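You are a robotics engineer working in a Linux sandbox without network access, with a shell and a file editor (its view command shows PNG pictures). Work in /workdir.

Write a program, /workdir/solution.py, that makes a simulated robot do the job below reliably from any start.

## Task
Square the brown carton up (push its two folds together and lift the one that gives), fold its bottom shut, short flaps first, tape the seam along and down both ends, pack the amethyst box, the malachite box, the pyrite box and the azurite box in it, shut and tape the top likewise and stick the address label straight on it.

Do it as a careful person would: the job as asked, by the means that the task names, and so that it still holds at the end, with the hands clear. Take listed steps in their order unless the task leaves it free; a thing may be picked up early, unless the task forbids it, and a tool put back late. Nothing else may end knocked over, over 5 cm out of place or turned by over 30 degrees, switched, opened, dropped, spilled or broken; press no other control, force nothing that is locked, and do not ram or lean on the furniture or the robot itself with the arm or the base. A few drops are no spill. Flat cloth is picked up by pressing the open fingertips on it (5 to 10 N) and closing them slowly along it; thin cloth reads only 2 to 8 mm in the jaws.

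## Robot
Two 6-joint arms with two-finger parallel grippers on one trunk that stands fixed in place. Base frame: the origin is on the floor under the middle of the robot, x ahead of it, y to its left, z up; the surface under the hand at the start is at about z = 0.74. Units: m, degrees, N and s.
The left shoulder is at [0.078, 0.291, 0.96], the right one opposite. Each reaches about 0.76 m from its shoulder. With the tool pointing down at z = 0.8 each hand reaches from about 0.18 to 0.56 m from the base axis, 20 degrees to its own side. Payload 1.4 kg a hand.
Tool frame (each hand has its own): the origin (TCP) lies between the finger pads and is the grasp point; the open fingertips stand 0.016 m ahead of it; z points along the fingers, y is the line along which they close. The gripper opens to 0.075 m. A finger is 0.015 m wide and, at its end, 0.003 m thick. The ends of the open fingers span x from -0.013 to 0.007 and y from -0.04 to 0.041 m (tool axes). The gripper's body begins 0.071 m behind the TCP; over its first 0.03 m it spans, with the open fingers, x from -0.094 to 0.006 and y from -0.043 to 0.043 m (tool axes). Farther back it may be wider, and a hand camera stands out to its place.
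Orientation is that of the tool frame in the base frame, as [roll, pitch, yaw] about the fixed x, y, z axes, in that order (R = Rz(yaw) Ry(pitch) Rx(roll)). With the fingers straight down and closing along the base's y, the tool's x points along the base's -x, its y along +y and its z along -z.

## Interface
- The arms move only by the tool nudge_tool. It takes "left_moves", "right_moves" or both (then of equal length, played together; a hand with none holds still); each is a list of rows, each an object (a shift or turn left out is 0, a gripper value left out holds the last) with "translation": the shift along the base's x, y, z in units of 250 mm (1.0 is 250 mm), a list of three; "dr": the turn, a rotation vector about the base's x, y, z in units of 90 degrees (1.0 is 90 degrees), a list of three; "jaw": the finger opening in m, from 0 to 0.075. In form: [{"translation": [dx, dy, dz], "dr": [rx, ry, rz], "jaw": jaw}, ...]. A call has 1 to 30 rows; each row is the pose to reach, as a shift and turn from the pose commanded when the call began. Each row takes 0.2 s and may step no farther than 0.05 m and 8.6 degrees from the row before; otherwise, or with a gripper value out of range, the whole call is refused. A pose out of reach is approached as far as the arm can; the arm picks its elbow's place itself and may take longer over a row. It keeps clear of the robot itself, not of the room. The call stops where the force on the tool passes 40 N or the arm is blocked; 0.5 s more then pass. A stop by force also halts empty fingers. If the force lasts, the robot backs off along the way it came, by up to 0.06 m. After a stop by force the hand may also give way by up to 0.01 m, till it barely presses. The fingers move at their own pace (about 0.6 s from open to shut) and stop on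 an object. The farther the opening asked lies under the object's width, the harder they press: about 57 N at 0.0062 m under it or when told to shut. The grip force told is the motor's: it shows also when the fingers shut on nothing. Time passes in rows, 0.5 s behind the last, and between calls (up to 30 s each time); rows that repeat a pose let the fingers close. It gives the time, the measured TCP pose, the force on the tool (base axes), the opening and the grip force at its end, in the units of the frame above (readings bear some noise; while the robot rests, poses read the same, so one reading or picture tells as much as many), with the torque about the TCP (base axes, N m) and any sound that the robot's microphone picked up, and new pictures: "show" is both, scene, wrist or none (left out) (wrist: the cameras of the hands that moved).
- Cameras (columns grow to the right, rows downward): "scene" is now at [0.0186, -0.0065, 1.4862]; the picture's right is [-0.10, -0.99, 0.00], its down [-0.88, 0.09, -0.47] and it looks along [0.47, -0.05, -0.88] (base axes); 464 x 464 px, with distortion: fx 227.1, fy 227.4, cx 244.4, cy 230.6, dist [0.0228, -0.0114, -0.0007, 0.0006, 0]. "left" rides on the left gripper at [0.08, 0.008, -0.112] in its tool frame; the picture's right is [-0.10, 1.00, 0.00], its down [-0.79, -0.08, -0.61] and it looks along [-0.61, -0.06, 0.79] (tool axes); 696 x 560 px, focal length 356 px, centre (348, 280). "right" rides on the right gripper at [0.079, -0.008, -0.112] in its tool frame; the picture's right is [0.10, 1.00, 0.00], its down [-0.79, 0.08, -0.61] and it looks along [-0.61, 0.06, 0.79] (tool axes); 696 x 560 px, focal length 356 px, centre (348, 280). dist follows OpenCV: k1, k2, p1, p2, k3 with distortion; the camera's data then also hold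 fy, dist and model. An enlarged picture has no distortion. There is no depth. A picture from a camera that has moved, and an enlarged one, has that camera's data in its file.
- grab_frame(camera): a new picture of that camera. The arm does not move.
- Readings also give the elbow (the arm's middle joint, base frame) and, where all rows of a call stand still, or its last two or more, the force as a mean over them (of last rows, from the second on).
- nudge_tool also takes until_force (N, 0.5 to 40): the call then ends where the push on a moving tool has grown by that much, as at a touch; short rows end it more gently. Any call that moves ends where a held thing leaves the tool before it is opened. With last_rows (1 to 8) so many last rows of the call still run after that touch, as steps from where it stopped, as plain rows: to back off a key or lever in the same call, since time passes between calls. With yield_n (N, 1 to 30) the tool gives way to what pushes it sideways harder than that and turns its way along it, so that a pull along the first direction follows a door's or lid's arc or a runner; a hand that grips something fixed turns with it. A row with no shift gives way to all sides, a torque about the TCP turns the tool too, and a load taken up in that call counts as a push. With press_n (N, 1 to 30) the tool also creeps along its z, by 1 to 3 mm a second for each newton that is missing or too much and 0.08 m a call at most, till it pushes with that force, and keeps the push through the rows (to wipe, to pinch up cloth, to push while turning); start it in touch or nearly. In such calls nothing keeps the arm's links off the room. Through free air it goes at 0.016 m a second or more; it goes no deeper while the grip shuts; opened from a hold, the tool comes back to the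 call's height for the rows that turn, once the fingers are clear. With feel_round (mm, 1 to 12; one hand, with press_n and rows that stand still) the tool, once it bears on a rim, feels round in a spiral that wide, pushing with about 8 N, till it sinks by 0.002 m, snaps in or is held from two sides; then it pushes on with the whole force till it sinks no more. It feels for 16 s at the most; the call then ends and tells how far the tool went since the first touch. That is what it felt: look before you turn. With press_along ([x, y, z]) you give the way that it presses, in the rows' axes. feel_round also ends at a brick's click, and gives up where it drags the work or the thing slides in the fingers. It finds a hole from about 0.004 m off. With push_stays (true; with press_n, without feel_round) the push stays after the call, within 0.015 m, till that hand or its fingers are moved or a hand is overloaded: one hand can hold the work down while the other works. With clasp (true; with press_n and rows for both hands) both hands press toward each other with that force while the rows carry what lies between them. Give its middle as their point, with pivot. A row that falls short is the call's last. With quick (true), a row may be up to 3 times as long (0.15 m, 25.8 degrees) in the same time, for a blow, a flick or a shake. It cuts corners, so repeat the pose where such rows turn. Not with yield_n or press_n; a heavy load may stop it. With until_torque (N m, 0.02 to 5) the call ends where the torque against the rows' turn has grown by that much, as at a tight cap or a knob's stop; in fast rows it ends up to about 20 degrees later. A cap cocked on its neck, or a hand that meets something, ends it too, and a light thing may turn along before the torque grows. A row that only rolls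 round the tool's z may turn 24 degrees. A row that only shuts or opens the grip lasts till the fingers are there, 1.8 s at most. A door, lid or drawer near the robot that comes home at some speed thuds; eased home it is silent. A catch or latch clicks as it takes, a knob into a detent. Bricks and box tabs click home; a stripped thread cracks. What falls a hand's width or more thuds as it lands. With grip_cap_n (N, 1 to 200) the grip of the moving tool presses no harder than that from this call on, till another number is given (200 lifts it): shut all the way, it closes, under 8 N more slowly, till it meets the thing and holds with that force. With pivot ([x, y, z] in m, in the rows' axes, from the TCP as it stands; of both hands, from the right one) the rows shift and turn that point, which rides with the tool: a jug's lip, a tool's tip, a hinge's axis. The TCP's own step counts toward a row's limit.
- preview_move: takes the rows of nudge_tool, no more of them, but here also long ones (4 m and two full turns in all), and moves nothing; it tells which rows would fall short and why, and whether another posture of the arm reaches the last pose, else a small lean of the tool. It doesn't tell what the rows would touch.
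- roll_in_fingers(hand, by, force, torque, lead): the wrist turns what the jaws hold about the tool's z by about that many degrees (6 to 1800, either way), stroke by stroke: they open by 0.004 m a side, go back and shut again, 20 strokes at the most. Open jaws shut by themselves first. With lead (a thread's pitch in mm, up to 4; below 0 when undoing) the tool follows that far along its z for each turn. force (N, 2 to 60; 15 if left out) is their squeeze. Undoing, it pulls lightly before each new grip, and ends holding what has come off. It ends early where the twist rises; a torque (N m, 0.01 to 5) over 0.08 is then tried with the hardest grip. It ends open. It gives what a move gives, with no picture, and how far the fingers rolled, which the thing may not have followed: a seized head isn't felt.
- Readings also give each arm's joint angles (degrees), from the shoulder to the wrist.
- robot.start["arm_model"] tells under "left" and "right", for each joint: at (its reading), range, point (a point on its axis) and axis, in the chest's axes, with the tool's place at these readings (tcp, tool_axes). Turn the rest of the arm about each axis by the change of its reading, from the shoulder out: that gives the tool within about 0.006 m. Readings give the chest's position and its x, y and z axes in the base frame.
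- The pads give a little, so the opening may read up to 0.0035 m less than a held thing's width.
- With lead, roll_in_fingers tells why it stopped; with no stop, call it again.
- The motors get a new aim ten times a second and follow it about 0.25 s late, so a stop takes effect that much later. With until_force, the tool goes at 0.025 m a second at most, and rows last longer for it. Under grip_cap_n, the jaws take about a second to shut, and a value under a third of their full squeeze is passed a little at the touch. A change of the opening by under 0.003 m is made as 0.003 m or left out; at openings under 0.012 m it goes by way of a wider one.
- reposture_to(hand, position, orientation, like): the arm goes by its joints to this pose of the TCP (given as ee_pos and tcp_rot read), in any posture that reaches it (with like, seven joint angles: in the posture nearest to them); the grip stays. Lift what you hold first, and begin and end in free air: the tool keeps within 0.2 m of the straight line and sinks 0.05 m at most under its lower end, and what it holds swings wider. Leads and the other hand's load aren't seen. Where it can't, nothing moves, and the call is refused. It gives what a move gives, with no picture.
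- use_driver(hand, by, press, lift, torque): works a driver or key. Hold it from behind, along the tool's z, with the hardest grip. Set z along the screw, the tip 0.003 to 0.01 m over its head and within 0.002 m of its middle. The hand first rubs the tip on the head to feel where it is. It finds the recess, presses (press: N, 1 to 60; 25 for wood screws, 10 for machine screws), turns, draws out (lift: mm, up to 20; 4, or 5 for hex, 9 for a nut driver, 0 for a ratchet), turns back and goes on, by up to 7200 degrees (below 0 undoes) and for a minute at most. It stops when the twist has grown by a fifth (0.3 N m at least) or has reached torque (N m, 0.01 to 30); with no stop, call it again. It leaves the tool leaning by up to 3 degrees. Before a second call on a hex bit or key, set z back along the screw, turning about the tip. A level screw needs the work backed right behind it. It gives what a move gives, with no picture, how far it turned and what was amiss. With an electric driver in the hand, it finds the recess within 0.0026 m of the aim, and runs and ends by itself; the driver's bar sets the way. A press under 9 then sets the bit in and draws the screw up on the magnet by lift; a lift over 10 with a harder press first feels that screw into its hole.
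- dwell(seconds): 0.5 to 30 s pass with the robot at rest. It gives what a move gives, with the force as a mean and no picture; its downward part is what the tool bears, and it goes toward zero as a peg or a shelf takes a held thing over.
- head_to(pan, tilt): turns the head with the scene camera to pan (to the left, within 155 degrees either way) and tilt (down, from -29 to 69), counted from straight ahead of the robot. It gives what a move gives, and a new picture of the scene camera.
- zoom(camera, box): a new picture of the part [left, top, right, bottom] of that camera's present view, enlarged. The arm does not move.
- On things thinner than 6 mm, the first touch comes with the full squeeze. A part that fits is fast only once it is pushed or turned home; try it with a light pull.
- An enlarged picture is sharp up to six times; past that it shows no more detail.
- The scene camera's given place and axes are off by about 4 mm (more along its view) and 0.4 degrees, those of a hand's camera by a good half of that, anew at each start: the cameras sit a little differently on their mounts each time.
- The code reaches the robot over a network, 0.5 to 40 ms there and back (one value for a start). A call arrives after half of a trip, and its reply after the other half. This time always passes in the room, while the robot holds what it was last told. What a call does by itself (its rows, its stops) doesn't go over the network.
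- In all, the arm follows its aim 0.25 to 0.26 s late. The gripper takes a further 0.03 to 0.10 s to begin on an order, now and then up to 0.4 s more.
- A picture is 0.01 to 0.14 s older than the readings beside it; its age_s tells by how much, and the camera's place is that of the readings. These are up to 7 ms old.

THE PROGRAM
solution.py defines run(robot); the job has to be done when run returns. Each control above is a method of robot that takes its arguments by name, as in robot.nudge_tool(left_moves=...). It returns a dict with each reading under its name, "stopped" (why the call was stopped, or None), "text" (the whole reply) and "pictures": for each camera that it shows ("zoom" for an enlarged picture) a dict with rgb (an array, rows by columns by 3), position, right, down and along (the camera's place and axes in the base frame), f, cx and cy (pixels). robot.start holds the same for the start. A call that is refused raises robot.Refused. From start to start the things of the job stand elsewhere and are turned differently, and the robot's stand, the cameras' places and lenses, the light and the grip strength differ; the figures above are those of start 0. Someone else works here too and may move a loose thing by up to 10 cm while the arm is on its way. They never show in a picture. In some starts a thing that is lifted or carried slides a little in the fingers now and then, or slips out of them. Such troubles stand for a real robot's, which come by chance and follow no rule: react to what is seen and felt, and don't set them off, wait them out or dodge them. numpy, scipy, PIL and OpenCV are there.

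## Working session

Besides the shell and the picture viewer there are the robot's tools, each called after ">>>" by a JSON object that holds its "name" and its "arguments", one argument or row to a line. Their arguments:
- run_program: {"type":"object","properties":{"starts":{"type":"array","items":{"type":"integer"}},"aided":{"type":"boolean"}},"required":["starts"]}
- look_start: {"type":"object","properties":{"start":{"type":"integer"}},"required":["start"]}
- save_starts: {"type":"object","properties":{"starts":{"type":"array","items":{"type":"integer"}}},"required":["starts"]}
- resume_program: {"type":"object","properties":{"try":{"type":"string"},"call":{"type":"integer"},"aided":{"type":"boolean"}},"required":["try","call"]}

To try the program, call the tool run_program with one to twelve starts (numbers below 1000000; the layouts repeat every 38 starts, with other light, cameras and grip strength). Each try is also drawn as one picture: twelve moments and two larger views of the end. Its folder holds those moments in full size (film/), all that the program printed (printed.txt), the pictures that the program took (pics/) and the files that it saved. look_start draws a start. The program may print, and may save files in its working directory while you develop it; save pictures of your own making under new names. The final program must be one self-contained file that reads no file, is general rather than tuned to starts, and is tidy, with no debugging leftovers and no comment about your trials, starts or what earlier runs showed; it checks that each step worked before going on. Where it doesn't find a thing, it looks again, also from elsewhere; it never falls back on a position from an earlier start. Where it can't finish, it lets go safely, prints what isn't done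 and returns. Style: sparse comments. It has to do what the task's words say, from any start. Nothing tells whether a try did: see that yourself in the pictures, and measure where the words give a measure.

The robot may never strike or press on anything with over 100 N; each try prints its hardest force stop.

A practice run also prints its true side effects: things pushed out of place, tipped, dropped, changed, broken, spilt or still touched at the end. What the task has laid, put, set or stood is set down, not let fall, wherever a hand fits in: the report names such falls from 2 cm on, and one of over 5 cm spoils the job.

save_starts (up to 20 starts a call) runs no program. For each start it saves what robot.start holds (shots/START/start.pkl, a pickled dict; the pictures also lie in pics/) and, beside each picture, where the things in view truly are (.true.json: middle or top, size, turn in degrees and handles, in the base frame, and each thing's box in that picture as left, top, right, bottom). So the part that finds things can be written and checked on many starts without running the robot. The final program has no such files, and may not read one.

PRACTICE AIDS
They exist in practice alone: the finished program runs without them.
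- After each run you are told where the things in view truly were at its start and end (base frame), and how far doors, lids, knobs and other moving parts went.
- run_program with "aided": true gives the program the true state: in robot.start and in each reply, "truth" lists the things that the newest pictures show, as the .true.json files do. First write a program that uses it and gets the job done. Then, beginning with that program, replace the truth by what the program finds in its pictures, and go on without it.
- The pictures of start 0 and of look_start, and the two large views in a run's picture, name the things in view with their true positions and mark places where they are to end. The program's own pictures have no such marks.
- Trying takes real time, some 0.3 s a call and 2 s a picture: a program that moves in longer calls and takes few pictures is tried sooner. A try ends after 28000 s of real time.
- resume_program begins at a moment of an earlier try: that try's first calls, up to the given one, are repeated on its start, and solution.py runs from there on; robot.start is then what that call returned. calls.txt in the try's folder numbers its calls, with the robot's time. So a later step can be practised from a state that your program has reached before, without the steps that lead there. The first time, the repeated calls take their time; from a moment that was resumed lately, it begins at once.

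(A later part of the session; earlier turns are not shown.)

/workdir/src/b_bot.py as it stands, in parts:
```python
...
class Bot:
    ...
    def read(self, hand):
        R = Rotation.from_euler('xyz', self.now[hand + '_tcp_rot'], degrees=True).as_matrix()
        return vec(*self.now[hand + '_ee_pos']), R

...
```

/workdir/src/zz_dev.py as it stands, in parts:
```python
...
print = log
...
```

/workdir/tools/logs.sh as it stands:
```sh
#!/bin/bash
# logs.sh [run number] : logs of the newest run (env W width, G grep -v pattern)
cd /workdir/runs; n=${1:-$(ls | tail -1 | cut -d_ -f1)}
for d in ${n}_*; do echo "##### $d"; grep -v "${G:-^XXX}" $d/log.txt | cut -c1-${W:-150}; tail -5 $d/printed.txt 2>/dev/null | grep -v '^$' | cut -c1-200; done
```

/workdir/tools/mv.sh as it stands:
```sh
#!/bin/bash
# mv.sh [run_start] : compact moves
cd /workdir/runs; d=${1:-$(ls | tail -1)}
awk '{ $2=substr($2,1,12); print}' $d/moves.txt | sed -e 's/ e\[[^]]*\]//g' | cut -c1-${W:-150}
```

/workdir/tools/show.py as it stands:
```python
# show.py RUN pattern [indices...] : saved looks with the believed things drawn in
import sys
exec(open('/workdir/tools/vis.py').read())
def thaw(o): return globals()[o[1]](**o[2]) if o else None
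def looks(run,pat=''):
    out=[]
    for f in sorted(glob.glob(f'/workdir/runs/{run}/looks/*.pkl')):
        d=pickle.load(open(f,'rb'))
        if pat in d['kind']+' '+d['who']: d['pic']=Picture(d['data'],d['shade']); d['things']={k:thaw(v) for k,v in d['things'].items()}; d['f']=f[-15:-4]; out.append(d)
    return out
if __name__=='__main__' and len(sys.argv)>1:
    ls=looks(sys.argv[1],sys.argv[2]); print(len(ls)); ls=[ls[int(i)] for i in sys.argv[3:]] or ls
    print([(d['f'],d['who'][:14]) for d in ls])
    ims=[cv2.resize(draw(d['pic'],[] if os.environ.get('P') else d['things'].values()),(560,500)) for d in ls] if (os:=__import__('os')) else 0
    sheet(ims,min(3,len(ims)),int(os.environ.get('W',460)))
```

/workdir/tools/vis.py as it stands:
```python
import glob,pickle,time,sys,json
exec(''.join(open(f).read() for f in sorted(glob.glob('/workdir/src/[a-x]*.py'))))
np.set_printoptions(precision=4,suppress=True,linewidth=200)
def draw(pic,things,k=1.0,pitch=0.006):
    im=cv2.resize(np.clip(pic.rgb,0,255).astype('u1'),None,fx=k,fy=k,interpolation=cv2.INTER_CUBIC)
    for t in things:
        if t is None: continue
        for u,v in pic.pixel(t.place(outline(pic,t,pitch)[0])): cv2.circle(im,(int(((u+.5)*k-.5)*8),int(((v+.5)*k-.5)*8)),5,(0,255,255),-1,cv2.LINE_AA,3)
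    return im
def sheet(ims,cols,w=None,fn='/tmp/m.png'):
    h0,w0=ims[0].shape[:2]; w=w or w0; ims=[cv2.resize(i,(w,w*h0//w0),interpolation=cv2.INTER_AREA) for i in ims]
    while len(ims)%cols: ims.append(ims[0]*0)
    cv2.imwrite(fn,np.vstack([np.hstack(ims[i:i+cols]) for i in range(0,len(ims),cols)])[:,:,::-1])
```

>>> {"name": "run_program", "arguments": {
  "starts": [4,1,7,8],
  "aided": true
}}

```text
start 4: the program ran to its end; ended at 323 s after 159 calls; force stops 0; side effects: none; picture: runs/080_start4/film.png
truly, at the start (base frame, m): brown carton middle [0.43, -0.035, 0.742], turned -90.0 degrees; amethyst box middle [0.335, 0.172, 0.757], turned -85.0 degrees; brown carton inside top [0.387, -0.035, 0.813], turned -90.0 degrees; malachite box middle [0.328, 0.37, 0.757], turned -53.0 degrees; pyrite box middle [0.577, 0.111, 0.757], turned 16.0 degrees; azurite box middle [0.462, 0.319, 0.757], turned -9.0 degrees; address label middle [0.56, 0.22, 0.815], turned -90.0 degrees; brown carton left bottom flap middle [0.35, 0.0, 0.748], turned to 0.0 degrees (shut 90.0, open 0.0); brown carton front bottom flap middle [0.346, -0.035, 0.742], turned to 0.0 degrees (shut 90.0, open 0.0); brown carton left wall middle [0.429, 0.0, 0.748], turned to 2.0 degrees (shut 90.0, open 0.0); brown carton back bottom flap middle [0.346, -0.175, 0.751], turned to 0.0 degrees (shut 90.0, open 0.0); brown carton back wall middle [0.43, -0.175, 0.751], turned to 178.0 degrees (shut 90.0, open 0.0); brown carton left top flap middle [0.509, 0.0, 0.748], turned to 0.0 degrees (shut 90.0, open 0.0); brown carton front top flap middle [0.513, -0.035, 0.742], turned to 0.0 degrees (shut 90.0, open 0.0); label feeder middle [0.586, 0.22, 0.777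], turned -90.0 degrees; brown carton back top flap middle [0.513, -0.175, 0.751], turned to 0.0 degrees (shut 90.0, open 0.0)
truly, at the end (base frame, m): brown carton middle [0.377, 0.064, 0.859], turned -82.0 degrees; amethyst box middle [0.331, 0.187, 0.757], turned -72.0 degrees; brown carton inside top [0.448, 0.074, 0.901], turned -82.0 degrees; malachite box middle [0.328, 0.37, 0.757], turned -53.0 degrees; pyrite box middle [0.419, 0.227, 0.757], turned -2.0 degrees; azurite box middle [0.462, 0.319, 0.757], turned -9.0 degrees; address label middle [0.56, 0.22, 0.815], turned -90.0 degrees; red tape gun middle [0.477, -0.421, 0.769], turned 43.0 degrees; brown carton left wall middle [0.433, 0.177, 0.859], turned to 87.2 degrees (shut 90.0, open 0.0)
truly, parts that move: brown carton left bottom flap turns from 90 (shut) to 0 (open) degrees: 0 at the start, 0 to 163 on the way, 98.9 at the end; brown carton front bottom flap turns from 90 (shut) to 0 (open) degrees: 0 at the start, -1.5 to 90.6 on the way, 53.3 at the end; brown carton left wall turns from 90 (shut) to 0 (open) degrees: 2 at the start, 2 to 135 on the way, 87.2 at the end; brown carton back bottom flap turns from 90 (shut) to 0 (open) degrees: 0 at the start, -1.4 to 90.6 on the way, 53.3 at the end; brown carton back wall turns from 90 (shut) to 0 (open) degrees: 178 at the start, 45 to 178 on the way, 92.8 at the end; brown carton left top flap turns from 90 (shut) to 0 (open) degrees: 0 at the start, 0 to 0 on the way, 0 at the end; brown carton front top flap turns from 90 (shut) to 0 (open) degrees: 0 at the start, -0.3 to 2.3 on the way, -0.3 at the end; brown carton back top flap turns from 90 (shut) to 0 (open) degrees: 0 at the start, 0 to 2 on the way, 1.3 at the end

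start 1: the program ran to its end; ended at 201 s after 112 calls; force stops 0; side effects: none; picture: runs/080_start1/film.png
truly, at the start (base frame, m): brown carton middle [0.452, -0.073, 0.742], turned -83.0 degrees; amethyst box middle [0.296, 0.078, 0.757], turned -148.0 degrees; brown carton inside top [0.41, -0.078, 0.813], turned -83.0 degrees; malachite box middle [0.474, 0.156, 0.757], turned 132.0 degrees; pyrite box middle [0.358, 0.169, 0.757], turned 94.0 degrees; azurite box middle [0.402, 0.293, 0.757], turned 99.0 degrees; address label middle [0.574, 0.171, 0.815], turned -89.0 degrees; brown carton left bottom flap middle [0.368, -0.048, 0.748], turned to 0.0 degrees (shut 90.0, open 0.0); brown carton front bottom flap middle [0.369, -0.083, 0.742], turned to 0.0 degrees (shut 90.0, open 0.0); brown carton left wall middle [0.448, -0.038, 0.748], turned to 2.0 degrees (shut 90.0, open 0.0); brown carton back bottom flap middle [0.385, -0.222, 0.751], turned to 0.0 degrees (shut 90.0, open 0.0); brown carton left top flap middle [0.527, -0.029, 0.748], turned to 0.0 degrees (shut 90.0, open 0.0); brown carton back wall middle [0.468, -0.212, 0.751], turned to 178.0 degrees (shut 90.0, open 0.0); brown carton front top flap middle [0.535, -0.063, 0.742], turned to 0.0 degrees (shut 90.0, open 0.0); label feeder middle [0.6, 0.172, 0.777], turned -89.0 degrees; brown carton back top flap middle [0.552, -0.202, 0.751], turned to 0.0 degrees (shut 90.0, open 0.0)
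truly, at the end (base frame, m): brown carton middle [0.453, -0.074, 0.885], turned -88.0 degrees; amethyst box middle [0.292, 0.264, 0.757], turned -177.0 degrees; malachite box middle [0.444, 0.205, 0.757], turned 138.0 degrees; pyrite box middle [0.358, 0.169, 0.757], turned 94.0 degrees; azurite box middle [0.402, 0.293, 0.757], turned 99.0 degrees; address label middle [0.574, 0.171, 0.815], turned -89.0 degrees; brown carton left top flap middle [0.369, 0.024, 0.813], turned to 1.4 degrees (shut 90.0, open 0.0); brown carton right top flap middle [0.378, -0.188, 0.814], turned to 1.5 degrees (shut 90.0, open 0.0); brown carton front top flap middle [0.369, -0.078, 0.885], turned to 0.0 degrees (shut 90.0, open 0.0); brown carton left wall middle [0.449, 0.028, 0.813], turned to 86.4 degrees (shut 90.0, open 0.0); brown carton right wall middle [0.458, -0.186, 0.813], turned to 86.4 degrees (shut 90.0, open 0.0); brown carton back top flap middle [0.37, -0.087, 0.742], turned to 1.2 degrees (shut 90.0, open 0.0); brown carton left bottom flap middle [0.529, 0.031, 0.813], turned to -0.0 degrees (shut 90.0, open 0.0); brown carton right bottom flap middle [0.538, -0.182, 0.814], turned to 0.0 degrees (shut 90.0, open 0.0); brown carton back wall middle [0.453, -0.083, 0.742], turned to 93.6 degrees (shut 90.0, open 0.0); brown carton front bottom flap middle [0.537, -0.071, 0.885], turned to 0.0 degrees (shut 90.0, open 0.0)
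truly, parts that move: brown carton left bottom flap turns from 90 (shut) to 0 (open) degrees: 0 at the start, 0 to 0 on the way, -0 at the end; brown carton front bottom flap turns from 90 (shut) to 0 (open) degrees: 0 at the start, 0 to 0 on the way, 0 at the end; brown carton left wall turns from 90 (shut) to 0 (open) degrees: 2 at the start, 2 to 135 on the way, 86.4 at the end; brown carton back bottom flap turns from 90 (shut) to 0 (open) degrees: 0 at the start, 0 to 0 on the way, 0 at the end; brown carton left top flap turns from 90 (shut) to 0 (open) degrees: 0 at the start, 0 to 3.5 on the way, 1.4 at the end; brown carton back wall turns from 90 (shut) to 0 (open) degrees: 178 at the start, 45 to 178 on the way, 93.6 at the end; brown carton front top flap turns from 90 (shut) to 0 (open) degrees: 0 at the start, 0 to 0 on the way, 0 at the end; brown carton back top flap turns from 90 (shut) to 0 (open) degrees: 0 at the start, 0 to 1.2 on the way, 1.2 at the end

start 7: the program ran to its end; ended at 220 s after 119 calls; force stops 0; side effects: none; picture: runs/080_start7/film.png
truly, at the start (base frame, m): amethyst box middle [0.317, 0.057, 0.757], turned 73.0 degrees; brown carton inside top [0.517, -0.192, 0.813], turned 103.0 degrees; malachite box middle [0.416, 0.266, 0.757], turned 102.0 degrees; pyrite box middle [0.625, -0.034, 0.757], turned -27.0 degrees; azurite box middle [0.45, 0.116, 0.757], turned 156.0 degrees; address label middle [0.581, 0.079, 0.815], turned -86.0 degrees; brown carton back top flap middle [0.362, -0.085, 0.751], turned to 0.0 degrees (shut 90.0, open 0.0); brown carton back wall middle [0.444, -0.066, 0.751], turned to 178.0 degrees (shut 90.0, open 0.0); brown carton front top flap middle [0.394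, -0.221, 0.742], turned to 0.0 degrees (shut 90.0, open 0.0); brown carton right wall middle [0.435, -0.031, 0.744], turned to 2.0 degrees (shut 90.0, open 0.0); brown carton left top flap middle [0.406, -0.254, 0.748], turned to 0.0 degrees (shut 90.0, open 0.0); brown carton left wall middle [0.484, -0.236, 0.748], turned to 2.0 degrees (shut 90.0, open 0.0); brown carton back bottom flap middle [0.525, -0.046, 0.751], turned to 0.0 degrees (shut 90.0, open 0.0); brown carton right bottom flap middle [0.513, -0.013, 0.744], turned to -0.0 degrees (shut 90.0, open 0.0); brown carton front bottom flap middle [0.558, -0.182, 0.742], turned to 0.0 degrees (shut 90.0, open 0.0); brown carton left bottom flap middle [0.562, -0.217, 0.748], turned to 0.0 degrees (shut 90.0, open 0.0)
truly, at the end (base frame, m): brown carton middle [0.403, -0.152, 0.742], turned 87.0 degrees; amethyst box middle [0.316, 0.204, 0.757], turned -179.0 degrees; brown carton inside top [0.445, -0.154, 0.813], turned 87.0 degrees; malachite box middle [0.416, 0.266, 0.757], turned 102.0 degrees; pyrite box middle [0.321, 0.292, 0.757], turned -4.0 degrees; azurite box middle [0.45, 0.115, 0.757], turned 156.0 degrees; address label middle [0.581, 0.079, 0.815], turned -86.0 degrees; brown carton left wall middle [0.399, -0.246, 0.813], turned to 78.8 degrees (shut 90.0, open 0.0); brown carton right wall middle [0.409, -0.032, 0.812], turned to 78.8 degrees (shut 90.0, open 0.0); brown carton left top flap middle [0.319, -0.242, 0.813], turned to 0.2 degrees (shut 90.0, open 0.0); brown carton right top flap middle [0.329, -0.029, 0.812], turned to 1.1 degrees (shut 90.0, open 0.0); brown carton back wall middle [0.405, -0.125, 0.883], turned to 101.2 degrees (shut 90.0, open 0.0); brown carton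 right bottom flap middle [0.489, -0.036, 0.812], turned to 0.2 degrees (shut 90.0, open 0.0); brown carton back top flap middle [0.321, -0.122, 0.883], turned to 0.2 degrees (shut 90.0, open 0.0); brown carton left bottom flap middle [0.479, -0.249, 0.813], turned to 0.0 degrees (shut 90.0, open 0.0); brown carton back bottom flap middle [0.488, -0.129, 0.883], turned to 0.3 degrees (shut 90.0, open 0.0)
truly, parts that move: brown carton back top flap turns from 90 (shut) to 0 (open) degrees: 0 at the start, 0 to 0.2 on the way, 0.2 at the end; brown carton back wall turns from 90 (shut) to 0 (open) degrees: 178 at the start, 45 to 178 on the way, 101.2 at the end; brown carton front top flap turns from 90 (shut) to 0 (open) degrees: 0 at the start, 0 to 9.5 on the way, 1.3 at the end; brown carton right wall turns from 90 (shut) to 0 (open) degrees: 2 at the start, 2 to 135 on the way, 78.8 at the end; brown carton left top flap turns from 90 (shut) to 0 (open) degrees: 0 at the start, 0 to 0.2 on the way, 0.2 at the end; brown carton left wall turns from 90 (shut) to 0 (open) degrees: 2 at the start, 2 to 135 on the way, 78.8 at the end; brown carton back bottom flap turns from 90 (shut) to 0 (open) degrees: 0 at the start, 0 to 0.3 on the way, 0.3 at the end; brown carton right bottom flap turns from 90 (shut) to 0 (open) degrees: -0 at the start, -0 to 0.2 on the way, 0.2 at the end

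start 8: the program ran to its end; ended at 264 s after 142 calls; force stops 0; side effects: swap carton is still touched; picture: runs/080_start8/film.png
truly, at the start (base frame, m): brown carton middle [0.508, -0.171, 0.742], turned -128.0 degrees; amethyst box middle [0.341, 0.006, 0.757], turned -158.0 degrees; brown carton inside top [0.475, -0.145, 0.813], turned -128.0 degrees; malachite box middle [0.364, 0.126, 0.757], turned 101.0 degrees; pyrite box middle [0.522, 0.074, 0.757], turned -105.0 degrees; azurite box middle [0.489, 0.199, 0.757], turned 14.0 degrees; address label middle [0.65, 0.14, 0.815], turned -98.0 degrees; brown carton back bottom flap middle [0.356, -0.229, 0.751], turned to 0.0 degrees (shut 90.0, open 0.0); brown carton front bottom flap middle [0.442, -0.119, 0.742], turned to 0.0 degrees (shut 90.0, open 0.0); brown carton left bottom flap middle [0.467, -0.094, 0.748], turned to 0.0 degrees (shut 90.0, open 0.0); brown carton back wall middle [0.421, -0.281, 0.751], turned to 178.0 degrees (shut 90.0, open 0.0); brown carton left wall middle [0.53, -0.144, 0.748], turned to 2.0 degrees (shut 90.0, open 0.0); brown carton back top flap middle [0.487, -0.333, 0.751], turned to 0.0 degrees (shut 90.0, open 0.0); brown carton front top flap middle [0.574, -0.224, 0.742], turned to 0.0 degrees (shut 90.0, open 0.0); brown carton left top flap middle [0.593, -0.194, 0.748], turned to 0.0 degrees (shut 90.0, open 0.0); label feeder middle [0.676, 0.136, 0.777], turned -98.0 degrees
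truly, at the end (base frame, m): brown carton middle [0.238, 0.016, 0.857], turned -137.0 degrees; amethyst box middle [0.36, 0.294, 0.757], turned 179.0 degrees; brown carton inside top [0.286, -0.037, 0.901], turned -137.0 degrees; malachite box middle [0.362, 0.196, 0.757], turned 179.0 degrees; pyrite box middle [0.522, 0.074, 0.757], turned -105.0 degrees; azurite box middle [0.489, 0.199, 0.757], turned 14.0 degrees; address label middle [0.65, 0.14, 0.815], turned -98.0 degrees; brown carton right wall middle [0.209, -0.11, 0.856], turned to 90.0 degrees (shut 90.0, open 0.0); brown carton right bottom flap middle [0.233, -0.086, 0.896], turned to 98.4 degrees (shut 90.0, open 0.0); brown carton back bottom flap middle [0.334, -0.09, 0.944], turned to -1.1 degrees (shut 90.0, open 0.0); brown carton right top flap middle [0.211, -0.109, 0.776], turned to 1.2 degrees (shut 90.0, open 0.0); brown carton back wall middle [0.336, -0.09, 0.86], turned to 90.0 degrees (shut 90.0, open 0.0); brown carton back top flap middle [0.338, -0.09, 0.776], turned to -0.2 degrees (shut 90.0, open 0.0); brown carton front bottom flap middle [0.244, 0.006, 0.939], turned to 21.2 degrees (shut 90.0, open 0.0); red tape gun middle [0.567, -0.433, 0.769], turned 32.0 degrees; brown carton left bottom flap middle [0.338, 0.012, 0.899], turned to 98.1 degrees (shut 90.0, open 0.0)
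truly, parts that move: brown carton back bottom flap turns from 90 (shut) to 0 (open) degrees: 0 at the start, -1.1 to 13.5 on the way, -1.1 at the end; brown carton front bottom flap turns from 90 (shut) to 0 (open) degrees: 0 at the start, -0.6 to 44.6 on the way, 21.2 at the end; brown carton left bottom flap turns from 90 (shut) to 0 (open) degrees: 0 at the start, 0 to 161.9 on the way, 98.1 at the end; brown carton back wall turns from 90 (shut) to 0 (open) degrees: 178 at the start, 45 to 178 on the way, 90 at the end; brown carton left wall turns from 90 (shut) to 0 (open) degrees: 2 at the start, 2 to 135 on the way, 90.2 at the end; brown carton back top flap turns from 90 (shut) to 0 (open) degrees: 0 at the start, -0.3 to 1 on the way, -0.2 at the end; brown carton front top flap turns from 90 (shut) to 0 (open) degrees: 0 at the start, -1.5 to 0 on the way, -1.5 at the end; brown carton left top flap turns from 90 (shut) to 0 (open) degrees: 0 at the start, -0.1 to 1.7 on the way, 1.5 at the end
```

```bash
cd /workdir && W=125 G='see_carton<hover' tools/logs.sh | sed -e 's/see see_carton<//'
```

```text
##### 080_start1
== 0 survey t=0.0
  cam [5 2] flat [456 -143] 7 False spot [370 -80] edge 0.25 gun [516 -538] 3
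== 1 calibrate t=6.0
  offsets [5 -14 0] [5 2 0]
== 2 square_up t=14.0
  150 square_up<DO [401 -103] y2 s0 sc0.57 err  y-89 t0 W? B?/-0/?/0 T?/?/?/?
== 3 stand_up t=150.4
  172 tip_over<stand_up<DO None sc0.24 err C[370 -81 814] y-88 t180 W92 B-0/0/0/? T-0/0/0/?
  172 see_carton<tip_over<stand [283 -88] y1 s3 sc0.32 err[-82 -6] C[370 -81 814] y-88 t180 W92 B-0/0/0/? T-0/
  191 straighten<stand_up<DO None sc0.24 err C[454 -79 813] y-88 t180 W86 B-0/0/0/? T1/2/0/1
  191 see_carton<straighten<sta [300 -88] y1 s5 sc0.30 err[-149 -7] C[454 -79 813] y-88 t180 W86 B-0/0/0/? T1/
  TROUBLE the carton is not as expected
FAILED Trouble('the carton is not as expected')
C[453 -78 814] y-88 t180 W86 B-0/0/?/? T1/2/0/1
##### 080_start4
== 0 survey t=0.0
  cam [3 -3] flat [425 -102] -1 False spot [370 -70] edge 0.29 gun [458 -404] 11
== 1 calibrate t=6.5
  offsets [6 -1 0] [3 2 0]
== 2 square_up t=14.5
  116 square_up<DO [401 -54] y-9 s0 sc0.52 err  y-99 t0 W? B?/-0/?/? T?/?/?/?
== 3 stand_up t=115.8
  137 tip_over<stand_up<DO [375 -70] y0 s0 sc0.54 err[2 -3] C[376 -70 859] y-90 t90 W91 B0/-0/0/0 T0/-0/?/?
== 4 fold_shut t=136.7
  174 fold_shut<DO [373 -71] y2 s-3 sc0.45 err  y-89 t90 W? B?/100/-2/? T?/-0/?/?
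  218 fold_shut<DO [374 -70] y-7 s-3 sc0.59 err  y-97 t90 W? B?/99/?/? T?/-0/?/?
== 5 tape_end t=218.3
   gun 0.74 [17 4 -6] -5
   gun 0.77 [-13 -8 -7] 1
  256 stroke<tape_end<DO [374 -70] y-7 s-3 sc0.59 err[1 -2] C[376 -70 859] y-97 t90 W? B99/99/53/53 T?/-0/?/?
   roller [15 4 0]
  269 stroke<tape_end<DO [375 -69] y-7 s-3 sc0.55 err[0 -2] C[378 -70 859] y-97 t90 W87 B99/99/91/91 T?/?/0/?
  321 end_is_taped<tape_end<DO None sc0.17 err  y-82 t90 W87 B?/?/?/? T?/?/?/?
  321 see_carton<end_is_taped<t None sc0.21 err  y-82 t90 W87 B?/?/?/? T?/?/?/?
  TROUBLE the carton is not as expected
FAILED Trouble('the carton is not as expected')
 y-82 t90 W87 B?/?/?/? T?/?/?/?
##### 080_start7
== 0 survey t=0.0
  cam [1 5] flat [460 -143] 14 True spot [350 -140] edge 0.28 gun [479 -500] 35
== 1 calibrate t=5.2
  offsets [2 -3 0] [-4 11 0]
== 2 square_up t=14.1
  TROUBLE something lies under the fingers
   !! reach push_open<square_up<DO left -4 [54. 76. 15. 84. 84. 49.]
   !! reach push_open<square_up<DO left -2 [54. 73. 23. 78. 84. 50.]
  169 square_up<DO [362 -169] y-5 s0 sc0.52 err[-1 -4] C[364 -160 814] y85 t0 W92 B0/?/?/0 T0/?/1/0
== 3 stand_up t=169.0
  190 tip_over<stand_up<DO None sc0.19 err C[516 -124 813] y86 t0 W83 B0/0/?/? T0/0/1/0
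  190 see_carton<tip_over<stand [473 -119] y-5 s5 sc0.33 err[-42 11] C[516 -124 813] y86 t0 W83 B0/0/?/? T0/0/
  210 straighten<stand_up<DO None sc0.29 err C[404 -139 812] W79 B0/0/?/0 T0/1/1/0
  210 see_carton<straighten<sta [373 -131] y-4 s3 sc0.30 err[-30 14] C[404 -139 812] W79 B0/0/?/0 T0/1/1/0
  TROUBLE the carton is not as expected
FAILED Trouble('the carton is not as expected')
C[404 -139 812] W79 B0/0/?/0 T0/1/1/0
##### 080_start8
== 0 survey t=0.0
  cam [-8 -3] flat [470 -224] -38 False spot [370 -70] edge 0.27 gun [571 -428] 32
== 1 calibrate t=5.2
  offsets [-6 -8 0] [-7 -0 0]
== 2 square_up t=14.2
  160 square_up<DO [396 -95] y-6 s-3 sc0.59 err  y-95 t0 W? B?/-0/?/0 T?/-0/?/?
== 3 stand_up t=160.1
  180 tip_over<stand_up<DO [364 -71] y-7 s8 sc0.48 err[-2 -0] C[358 -74 857] y-96 t88 W98 B-0/-0/0/0 T0/0/?/?
== 4 fold_shut t=180.4
  220 fold_shut<DO [362 -67] y-7 s0 sc0.43 err  y-96 t88 W? B?/99/?/? T?/1/?/?
  260 fold_shut<DO None sc0.19 err  y-137 t89 W? B?/98/?/? T?/1/?/?
  260 see_carton<fold_shut<DO [318 -62] y-45 s0 sc0.31 err  y-137 t89 W? B?/98/?/? T?/1/?/?
== 5 tape_end t=260.5
   !! reach travel<travel<hover<take_by_ends<straighten<tape right -20 [-22. -28. 138.  52.  93.  12.]
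  TROUBLE a move ended early: right hand out of reach, approached as far as the arm can
FAILED Trouble('a move ended early: right hand out of reach, approached as far as the arm can')
C[287 -37 858] y-137 t89 W? B98/98/21/-1 T?/1/?/-0
```

```bash
cd /workdir; for r in 080_start1 080_start7 080_start8 080_start4; do echo $r; grep "tip_over" runs/$r/moves.txt | head -9 | tail -6 | awk '{ $2=substr($2,1,8); print}' | cut -c1-125; done; echo; tools/mv.sh 080_start8 | grep -A30 -m1 "^22[0-9]" | cut -c1-120
```

```text
080_start1
159 settle<t r[406 -236 819] e[-1 -0 -1] w0 C[403 -104 814] y-89 t0 W92 B0/-0/0/0 T0/-0/?/?
161 take_by_ l[397 5 812] e[-2 14 -12] w0 r[404 -214 818] e[4 -11 -5] w0 C[403 -103 814] y-89 t0 W92 B0/-0/0/? T0/-0/0/?
167 tip_over l[318 29 888] e[-4 9 -9] w0 r[328 -192 891] e[-2 -11 -9] w0 C[324 -83 874] y-89 t172 W96 B0/-0/0/? T0/-0/0/?
170 tip_over l[365 30 855] e[-4 11 -7] w0 r[377 -192 852] e[-2 -12 -9] w0 C[370 -81 838] y-88 t178 W96 B0/-0/0/? T0/-0/0/?
171 let_go<t l[365 56 851] e[-3 -1 -6] w0 r[375 -216 856] e[-2 1 -1] w0 C[370 -81 814] y-88 t180 W92 B-0/0/0/? T-0/0/0/?
172 let_go<t l[363 65 881] e[-4 -2 -6] w0 r[374 -226 880] e[-3 1 -6] w0 C[370 -81 814] y-88 t180 W92 B-0/0/0/? T-0/0/0/?
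080_start7
177 settle<t r[352 -299 807] e[0 1 0] w0 C[364 -160 814] y85 t0 W92 B0/0/?/0 T0/0/?/0
179 take_by_ l[375 -55 818] e[2 16 -5] w0 r[351 -280 803] e[-4 -11 -8] w0 C[364 -159 814] y85 t0 W92 B0/0/?/0 T0/0/?/0
185 tip_over l[382 -25 893] e[3 20 -19] w0 r[388 -251 889] e[3 -11 -9] w0 C[386 -129 883] y89 t51 W89 B0/0/?/0 T0/0/?/0
188 tip_over l[367 -29 881] e[22 16 6] w0 r[371 -253 871] e[21 -13 9] w0 C[372 -132 873] y88 t59 W86 B0/0/?/? T0/0/10/0
190 let_go<t l[346 -5 859] e[-1 -2 -1] w0 r[356 -273 858] e[-1 4 -2] w0 C[485 -132 816] y88 t1 W84 B0/0/?/? T0/0/2/0
190 let_go<t l[346 8 886] e[-2 1 -4] w0 r[355 -283 885] e[-3 4 -5] w0 C[516 -124 813] y86 t0 W83 B0/0/?/? T0/0/1/0
080_start8
167 take_by_ l[413 36 809] e[2 1 -1] w1 r[387 -226 821] e[1 1 0] w0 C[391 -98 814] y-95 t0 W92 B0/-0/0/0 T0/-0/?/?
169 take_by_ l[407 15 808] e[1 16 -13] w0 r[387 -203 821] e[3 -8 -4] w0 C[392 -96 814] y-95 t0 W95 B0/-0/0/0 T0/-0/?/?
175 tip_over l[328 42 887] e[-1 11 -10] w0 r[338 -181 894] e[-0 -10 -5] w0 C[326 -73 885] y-95 t72 W99 B-0/-0/0/0 T-0/-0/?/?
178 tip_over l[361 42 854] e[-8 12 -7] w0 r[373 -179 862] e[-5 -9 1] w0 C[358 -72 857] y-96 t89 W101 B-0/-0/0/0 T-0/0/?/?
179 let_go<t l[367 67 850] e[-0 0 -7] w1 r[379 -204 857] e[1 3 0] w0 C[358 -74 857] y-96 t88 W98 B-0/-0/?/0 T0/0/?/1
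180 let_go<t l[365 79 878] e[-2 2 -8] w1 r[376 -215 885] e[-1 2 -2] w0 C[358 -74 857] y-96 t88 W98 B-0/-0/0/0 T0/0/?/?
080_start4
124 settle<t r[379 -186 818] e[-1 1 -2] w0 C[404 -57 814] y-99 t0 W92 B0/-0/0/0 T0/-0/?/?
125 take_by_ l[416 51 809] e[3 12 -8] w0 r[380 -164 819] e[-4 -10 -9] w0 C[404 -58 814] y-99 t0 W91 B0/-0/0/0 T0/-0/?/?
131 tip_over l[320 41 889] e[-2 11 -8] w0 r[327 -181 893] e[-3 -10 -6] w0 C[331 -70 888] y-89 t66 W90 B0/-0/0/0 T0/-0/?/?
134 tip_over l[364 41 858] e[-4 11 -3] w0 r[372 -180 859] e[-6 -10 -2] w0 C[376 -70 859] y-90 t90 W91 B0/-0/0/0 T0/-0/?/?
136 let_go<t l[366 66 852] e[-1 -1 -5] w0 r[376 -205 856] e[-1 2 -1] w0 C[376 -70 859] y-90 t90 W91 B0/-0/0/0 T0/-0/?/?
137 let_go<t l[365 76 881] e[-2 -1 -5] w0 r[375 -215 882] e[-2 2 -5] w0 C[376 -70 859] y-90 t90 W91 B0/-0/0/0 T0/-0/?/?

220 travel<trave l[150 493 930] w75 r[150 -482 931] w75 y-96 t88 W? B?/99/?/? T?/1/?/?
226 travel<trave l[262 -55 994] w60 r[459 -82 996] w0 C[356 -70 857] y-96 t88 W90 B98/99/-1/-0 T?/?/-2/0
227 settle<hover r[466 -79 996] w0 C[356 -70 857] y-96 t88 W90 B98/99/-1/-0 T?/?/-2/0
229 fold_long_fl l[258 -49 959] w19 r[462 -77 955] w0 C[356 -70 857] y-96 t88 W90 B98/99/0/-0 T?/?/-2/0
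230 settle<fold_ l[259 -50 956] w9 r[460 -80 957] w0 C[356 -70 857] y-96 t88 W90 B98/99/0/-0 T?/?/-2/0
231 fold_long_fl l[270 -51 960] w0 r[448 -81 963] w0 C[356 -72 857] y-96 t88 W90 B98/99/2/2 T?/?/-2/0
232 fold_long_fl l[280 -53 962] w0 r[439 -80 963] w0 C[356 -73 857] y-98 t89 W92 B98/99/9/7 T?/?/-2/0
232 fold_long_fl l[289 -53 959] w0 r[429 -81 961] w0 C[352 -73 857] y-100 t89 W93 B98/99/17/12 T?/?/-2/0
233 fold_long_fl l[299 -52 952] w0 r[421 -81 960] w0 C[347 -71 857] y-102 t88 W93 B98/99/30/14 T?/?/-2/0
234 fold_long_fl l[307 -57 957] w0 r[412 -78 953] w0 C[338 -72 858] y-102 t85 W93 B98/99/45/11 T?/?/-2/0
235 fold_long_fl l[339 -53 935] w0 r[371 -79 929] w0 C[284 -48 856] y-127 t87 W92 B98/98/21/0 T2/?/?/-0
236 fold_long_fl l[342 -51 929] w0 r[371 -81 925] w0 C[284 -47 857] y-128 t88 W92 B98/98/21/-0 T2/?/?/-0
237 fold_long_fl l[342 -46 920] w0 r[369 -88 911] w0 C[286 -44 857] y-131 t88 W91 B98/98/21/-1 T2/?/?/-0
238 fold_long_fl l[344 -46 910] w0 r[375 -92 901] w0 C[290 -43 859] y-134 t90 W91 B98/98/21/-1 T2/?/?/-0
239 fold_long_fl l[344 -47 909] w0 r[374 -91 898] w0 C[290 -42 860] y-135 t91 W91 B98/98/21/-1 T2/?/?/-0
255 fold_long_fl l[313 -58 958] w0 r[408 -72 964] w0 C[287 -37 858] y-137 t89 W90 B98/98/21/-1 T2/?/?/-0
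256 fold_long_fl l[312 -58 995] w0 r[409 -72 1001] w0 C[287 -37 858] y-137 t89 W90 B98/98/21/-1 T2/?/?/-0
260 travel<trave l[153 491 929] w0 r[153 -488 934] w0 y-137 t89 W? B?/98/?/? T?/1/?/?
264 travel<trave l[287 461 940] w0 r[242 -369 916] w0 C[287 -37 858] y-137 t89 W? B98/98/21/-1 T?/1/?/-0
```

```bash
cd /workdir && grep -A24 -m1 "^25[0-9] " runs/080_start4/moves.txt | awk '{ $2=substr($2,1,8); print}' | cut -c1-150; P=1 W=380 python3 - <<'E'
import sys; sys.argv=sys.argv[:1]
exec(open('/workdir/tools/show.py').read())
ls=[d for d in looks('080_start4') if d['f']>'00219']
print([(d['f'],d['kind'],d['who'][:10]) for d in ls])
ims=[]
for d in ls[:6]:
    im=draw(d['pic'],[d['things']['gun']] if d['kind']=='right' and d['f']<'00260' else [])
    ims.append(cv2.resize(im,(464,420)))
sheet(ims,3,440)
E
```

```text
256 travel<t r[358 -330 1153] e[-5 1 -38] w22 C[376 -70 859] y-97 t90 W? B99/99/53/53 T?/-0/?/?
256 travel<t r[358 -330 1153] e[-5 1 -38] w22 C[376 -70 859] y-97 t90 W? B99/99/53/53 T?/-0/?/?
257 stroke<t r[362 -285 1062] e[-9 -0 -36] w22 C[376 -70 859] y-97 t90 W? B99/99/53/53 T?/-0/?/2
258 settle<s r[373 -285 1092] e[3 0 -7] w22 C[376 -70 859] y-97 t90 W? B99/99/53/53 T?/-0/?/2
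264 travel<t l[376 -54 979] e[1 5 -4] w60 C[376 -70 859] y-97 t90 W87 B99/99/53/53 T?/?/?/2
264 settle<s l[376 -60 983] e[1 -1 1] w60 C[376 -70 859] y-97 t90 W87 B99/99/53/53 T?/?/?/2
269 stroke<t l[368 -55 912] e[25 -46 73] w37 C[378 -70 859] y-97 t90 W87 B99/99/91/91 T?/?/0/?
273 stroke<t r[394 -236 1088] e[3 -39 -36] w22 l[367 -58 914] e[24 -15 65] w37 C[378 -70 859] y-97 t90 W87 B99/99/91/91 T?/?/-0/?
276 stroke<t r[397 -199 1149] e[7 -3 -14] w22 l[367 -59 914] e[24 -15 65] w37 C[378 -70 859] y-97 t90 W87 B99/99/91/91 T?/?/-0/?
280 stroke<t r[380 -226 1099] e[2 1 9] w22 l[368 -56 913] e[24 -46 74] w37 C[378 -70 859] y-97 t90 W87 B99/99/91/91 T?/?/-0/?
283 stroke<t r[385 -183 1089] e[-2 -25 -3] w22 l[368 -56 913] e[24 -41 73] w37 C[378 -70 859] y-97 t90 W87 B99/99/91/91 T?/?/-0/?
285 stroke<t l[375 -62 949] e[-1 -3 1] w37 C[384 -48 859] y-96 t90 W87 B99/99/60/60 T?/?/?/2
290 travel<t l[137 484 932] e[-0 -3 1] w37 C[448 71 859] y-82 t90 W? B99/99/53/53 T?/0/-0/?
293 stroke<t r[400 -90 1101] e[4 0 11] w22 C[448 71 859] y-82 t90 W? B99/99/53/53 T?/0/-0/?
296 stroke<t r[409 -96 1180] e[7 3 5] w22 C[448 71 859] y-82 t90 W87 B99/99/53/53 T?/0/?/?
298 stroke<t r[385 -316 1197] e[9 0 -5] w22 C[448 71 859] y-82 t90 W87 B?/99/?/? T?/?/?/?
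306 travel<t r[449 -461 823] e[-6 -2 20] w22 C[448 71 859] y-82 t90 W87 B?/?/?/? T?/0/?/?
306 travel<t r[449 -461 823] e[-6 -2 20] w22 C[448 71 859] y-82 t90 W87 B?/?/?/? T?/0/?/?
308 put_gun< r[438 -463 783] e[-1 -2 28] w22 C[448 71 859] y-82 t90 W87 B?/?/?/? T?/0/?/?
309 grip<put r[442 -461 784] e[3 -1 30] w60 C[448 71 859] y-82 t90 W87 B?/?/?/? T?/0/?/?
310 put_gun< r[443 -461 845] e[4 -0 30] w60 C[448 71 859] y-82 t90 W87 B?/?/?/? T?/0/?/?
316 travel<t r[361 -232 949] e[6 -1 31] w75 C[448 71 859] y-82 t90 W? B99/99/53/53 T?/0/-0/?
317 settle<e r[355 -232 923] e[1 1 6] w75 C[448 71 859] y-82 t90 W? B?/99/53/53 T?/0/-0/1
321 travel<t l[137 483 931] e[-0 -4 0] w37 r[143 -488 934] e[3 -0 4] w75 y-82 t90 W87 B?/?/?/? T?/?/?/?
[('00222.7_024', 'right', 'take_gun<m'), ('00241.4_025', 'right', 'take_gun<t'), ('00255.6_026', 'scene', 'see_carton'), ('00258.3_027', 'scene', 'stroke<tap'), ('00269.4_028', 'scene', 'see_carton'), ('00317.4_029', 'right', 'end_is_tap'), ('00320.8_030', 'scene', 'see_carton'), ('00320.8_031', 'scene', 'see_carton'), ('00320.8_032', 'scene', '')]
```

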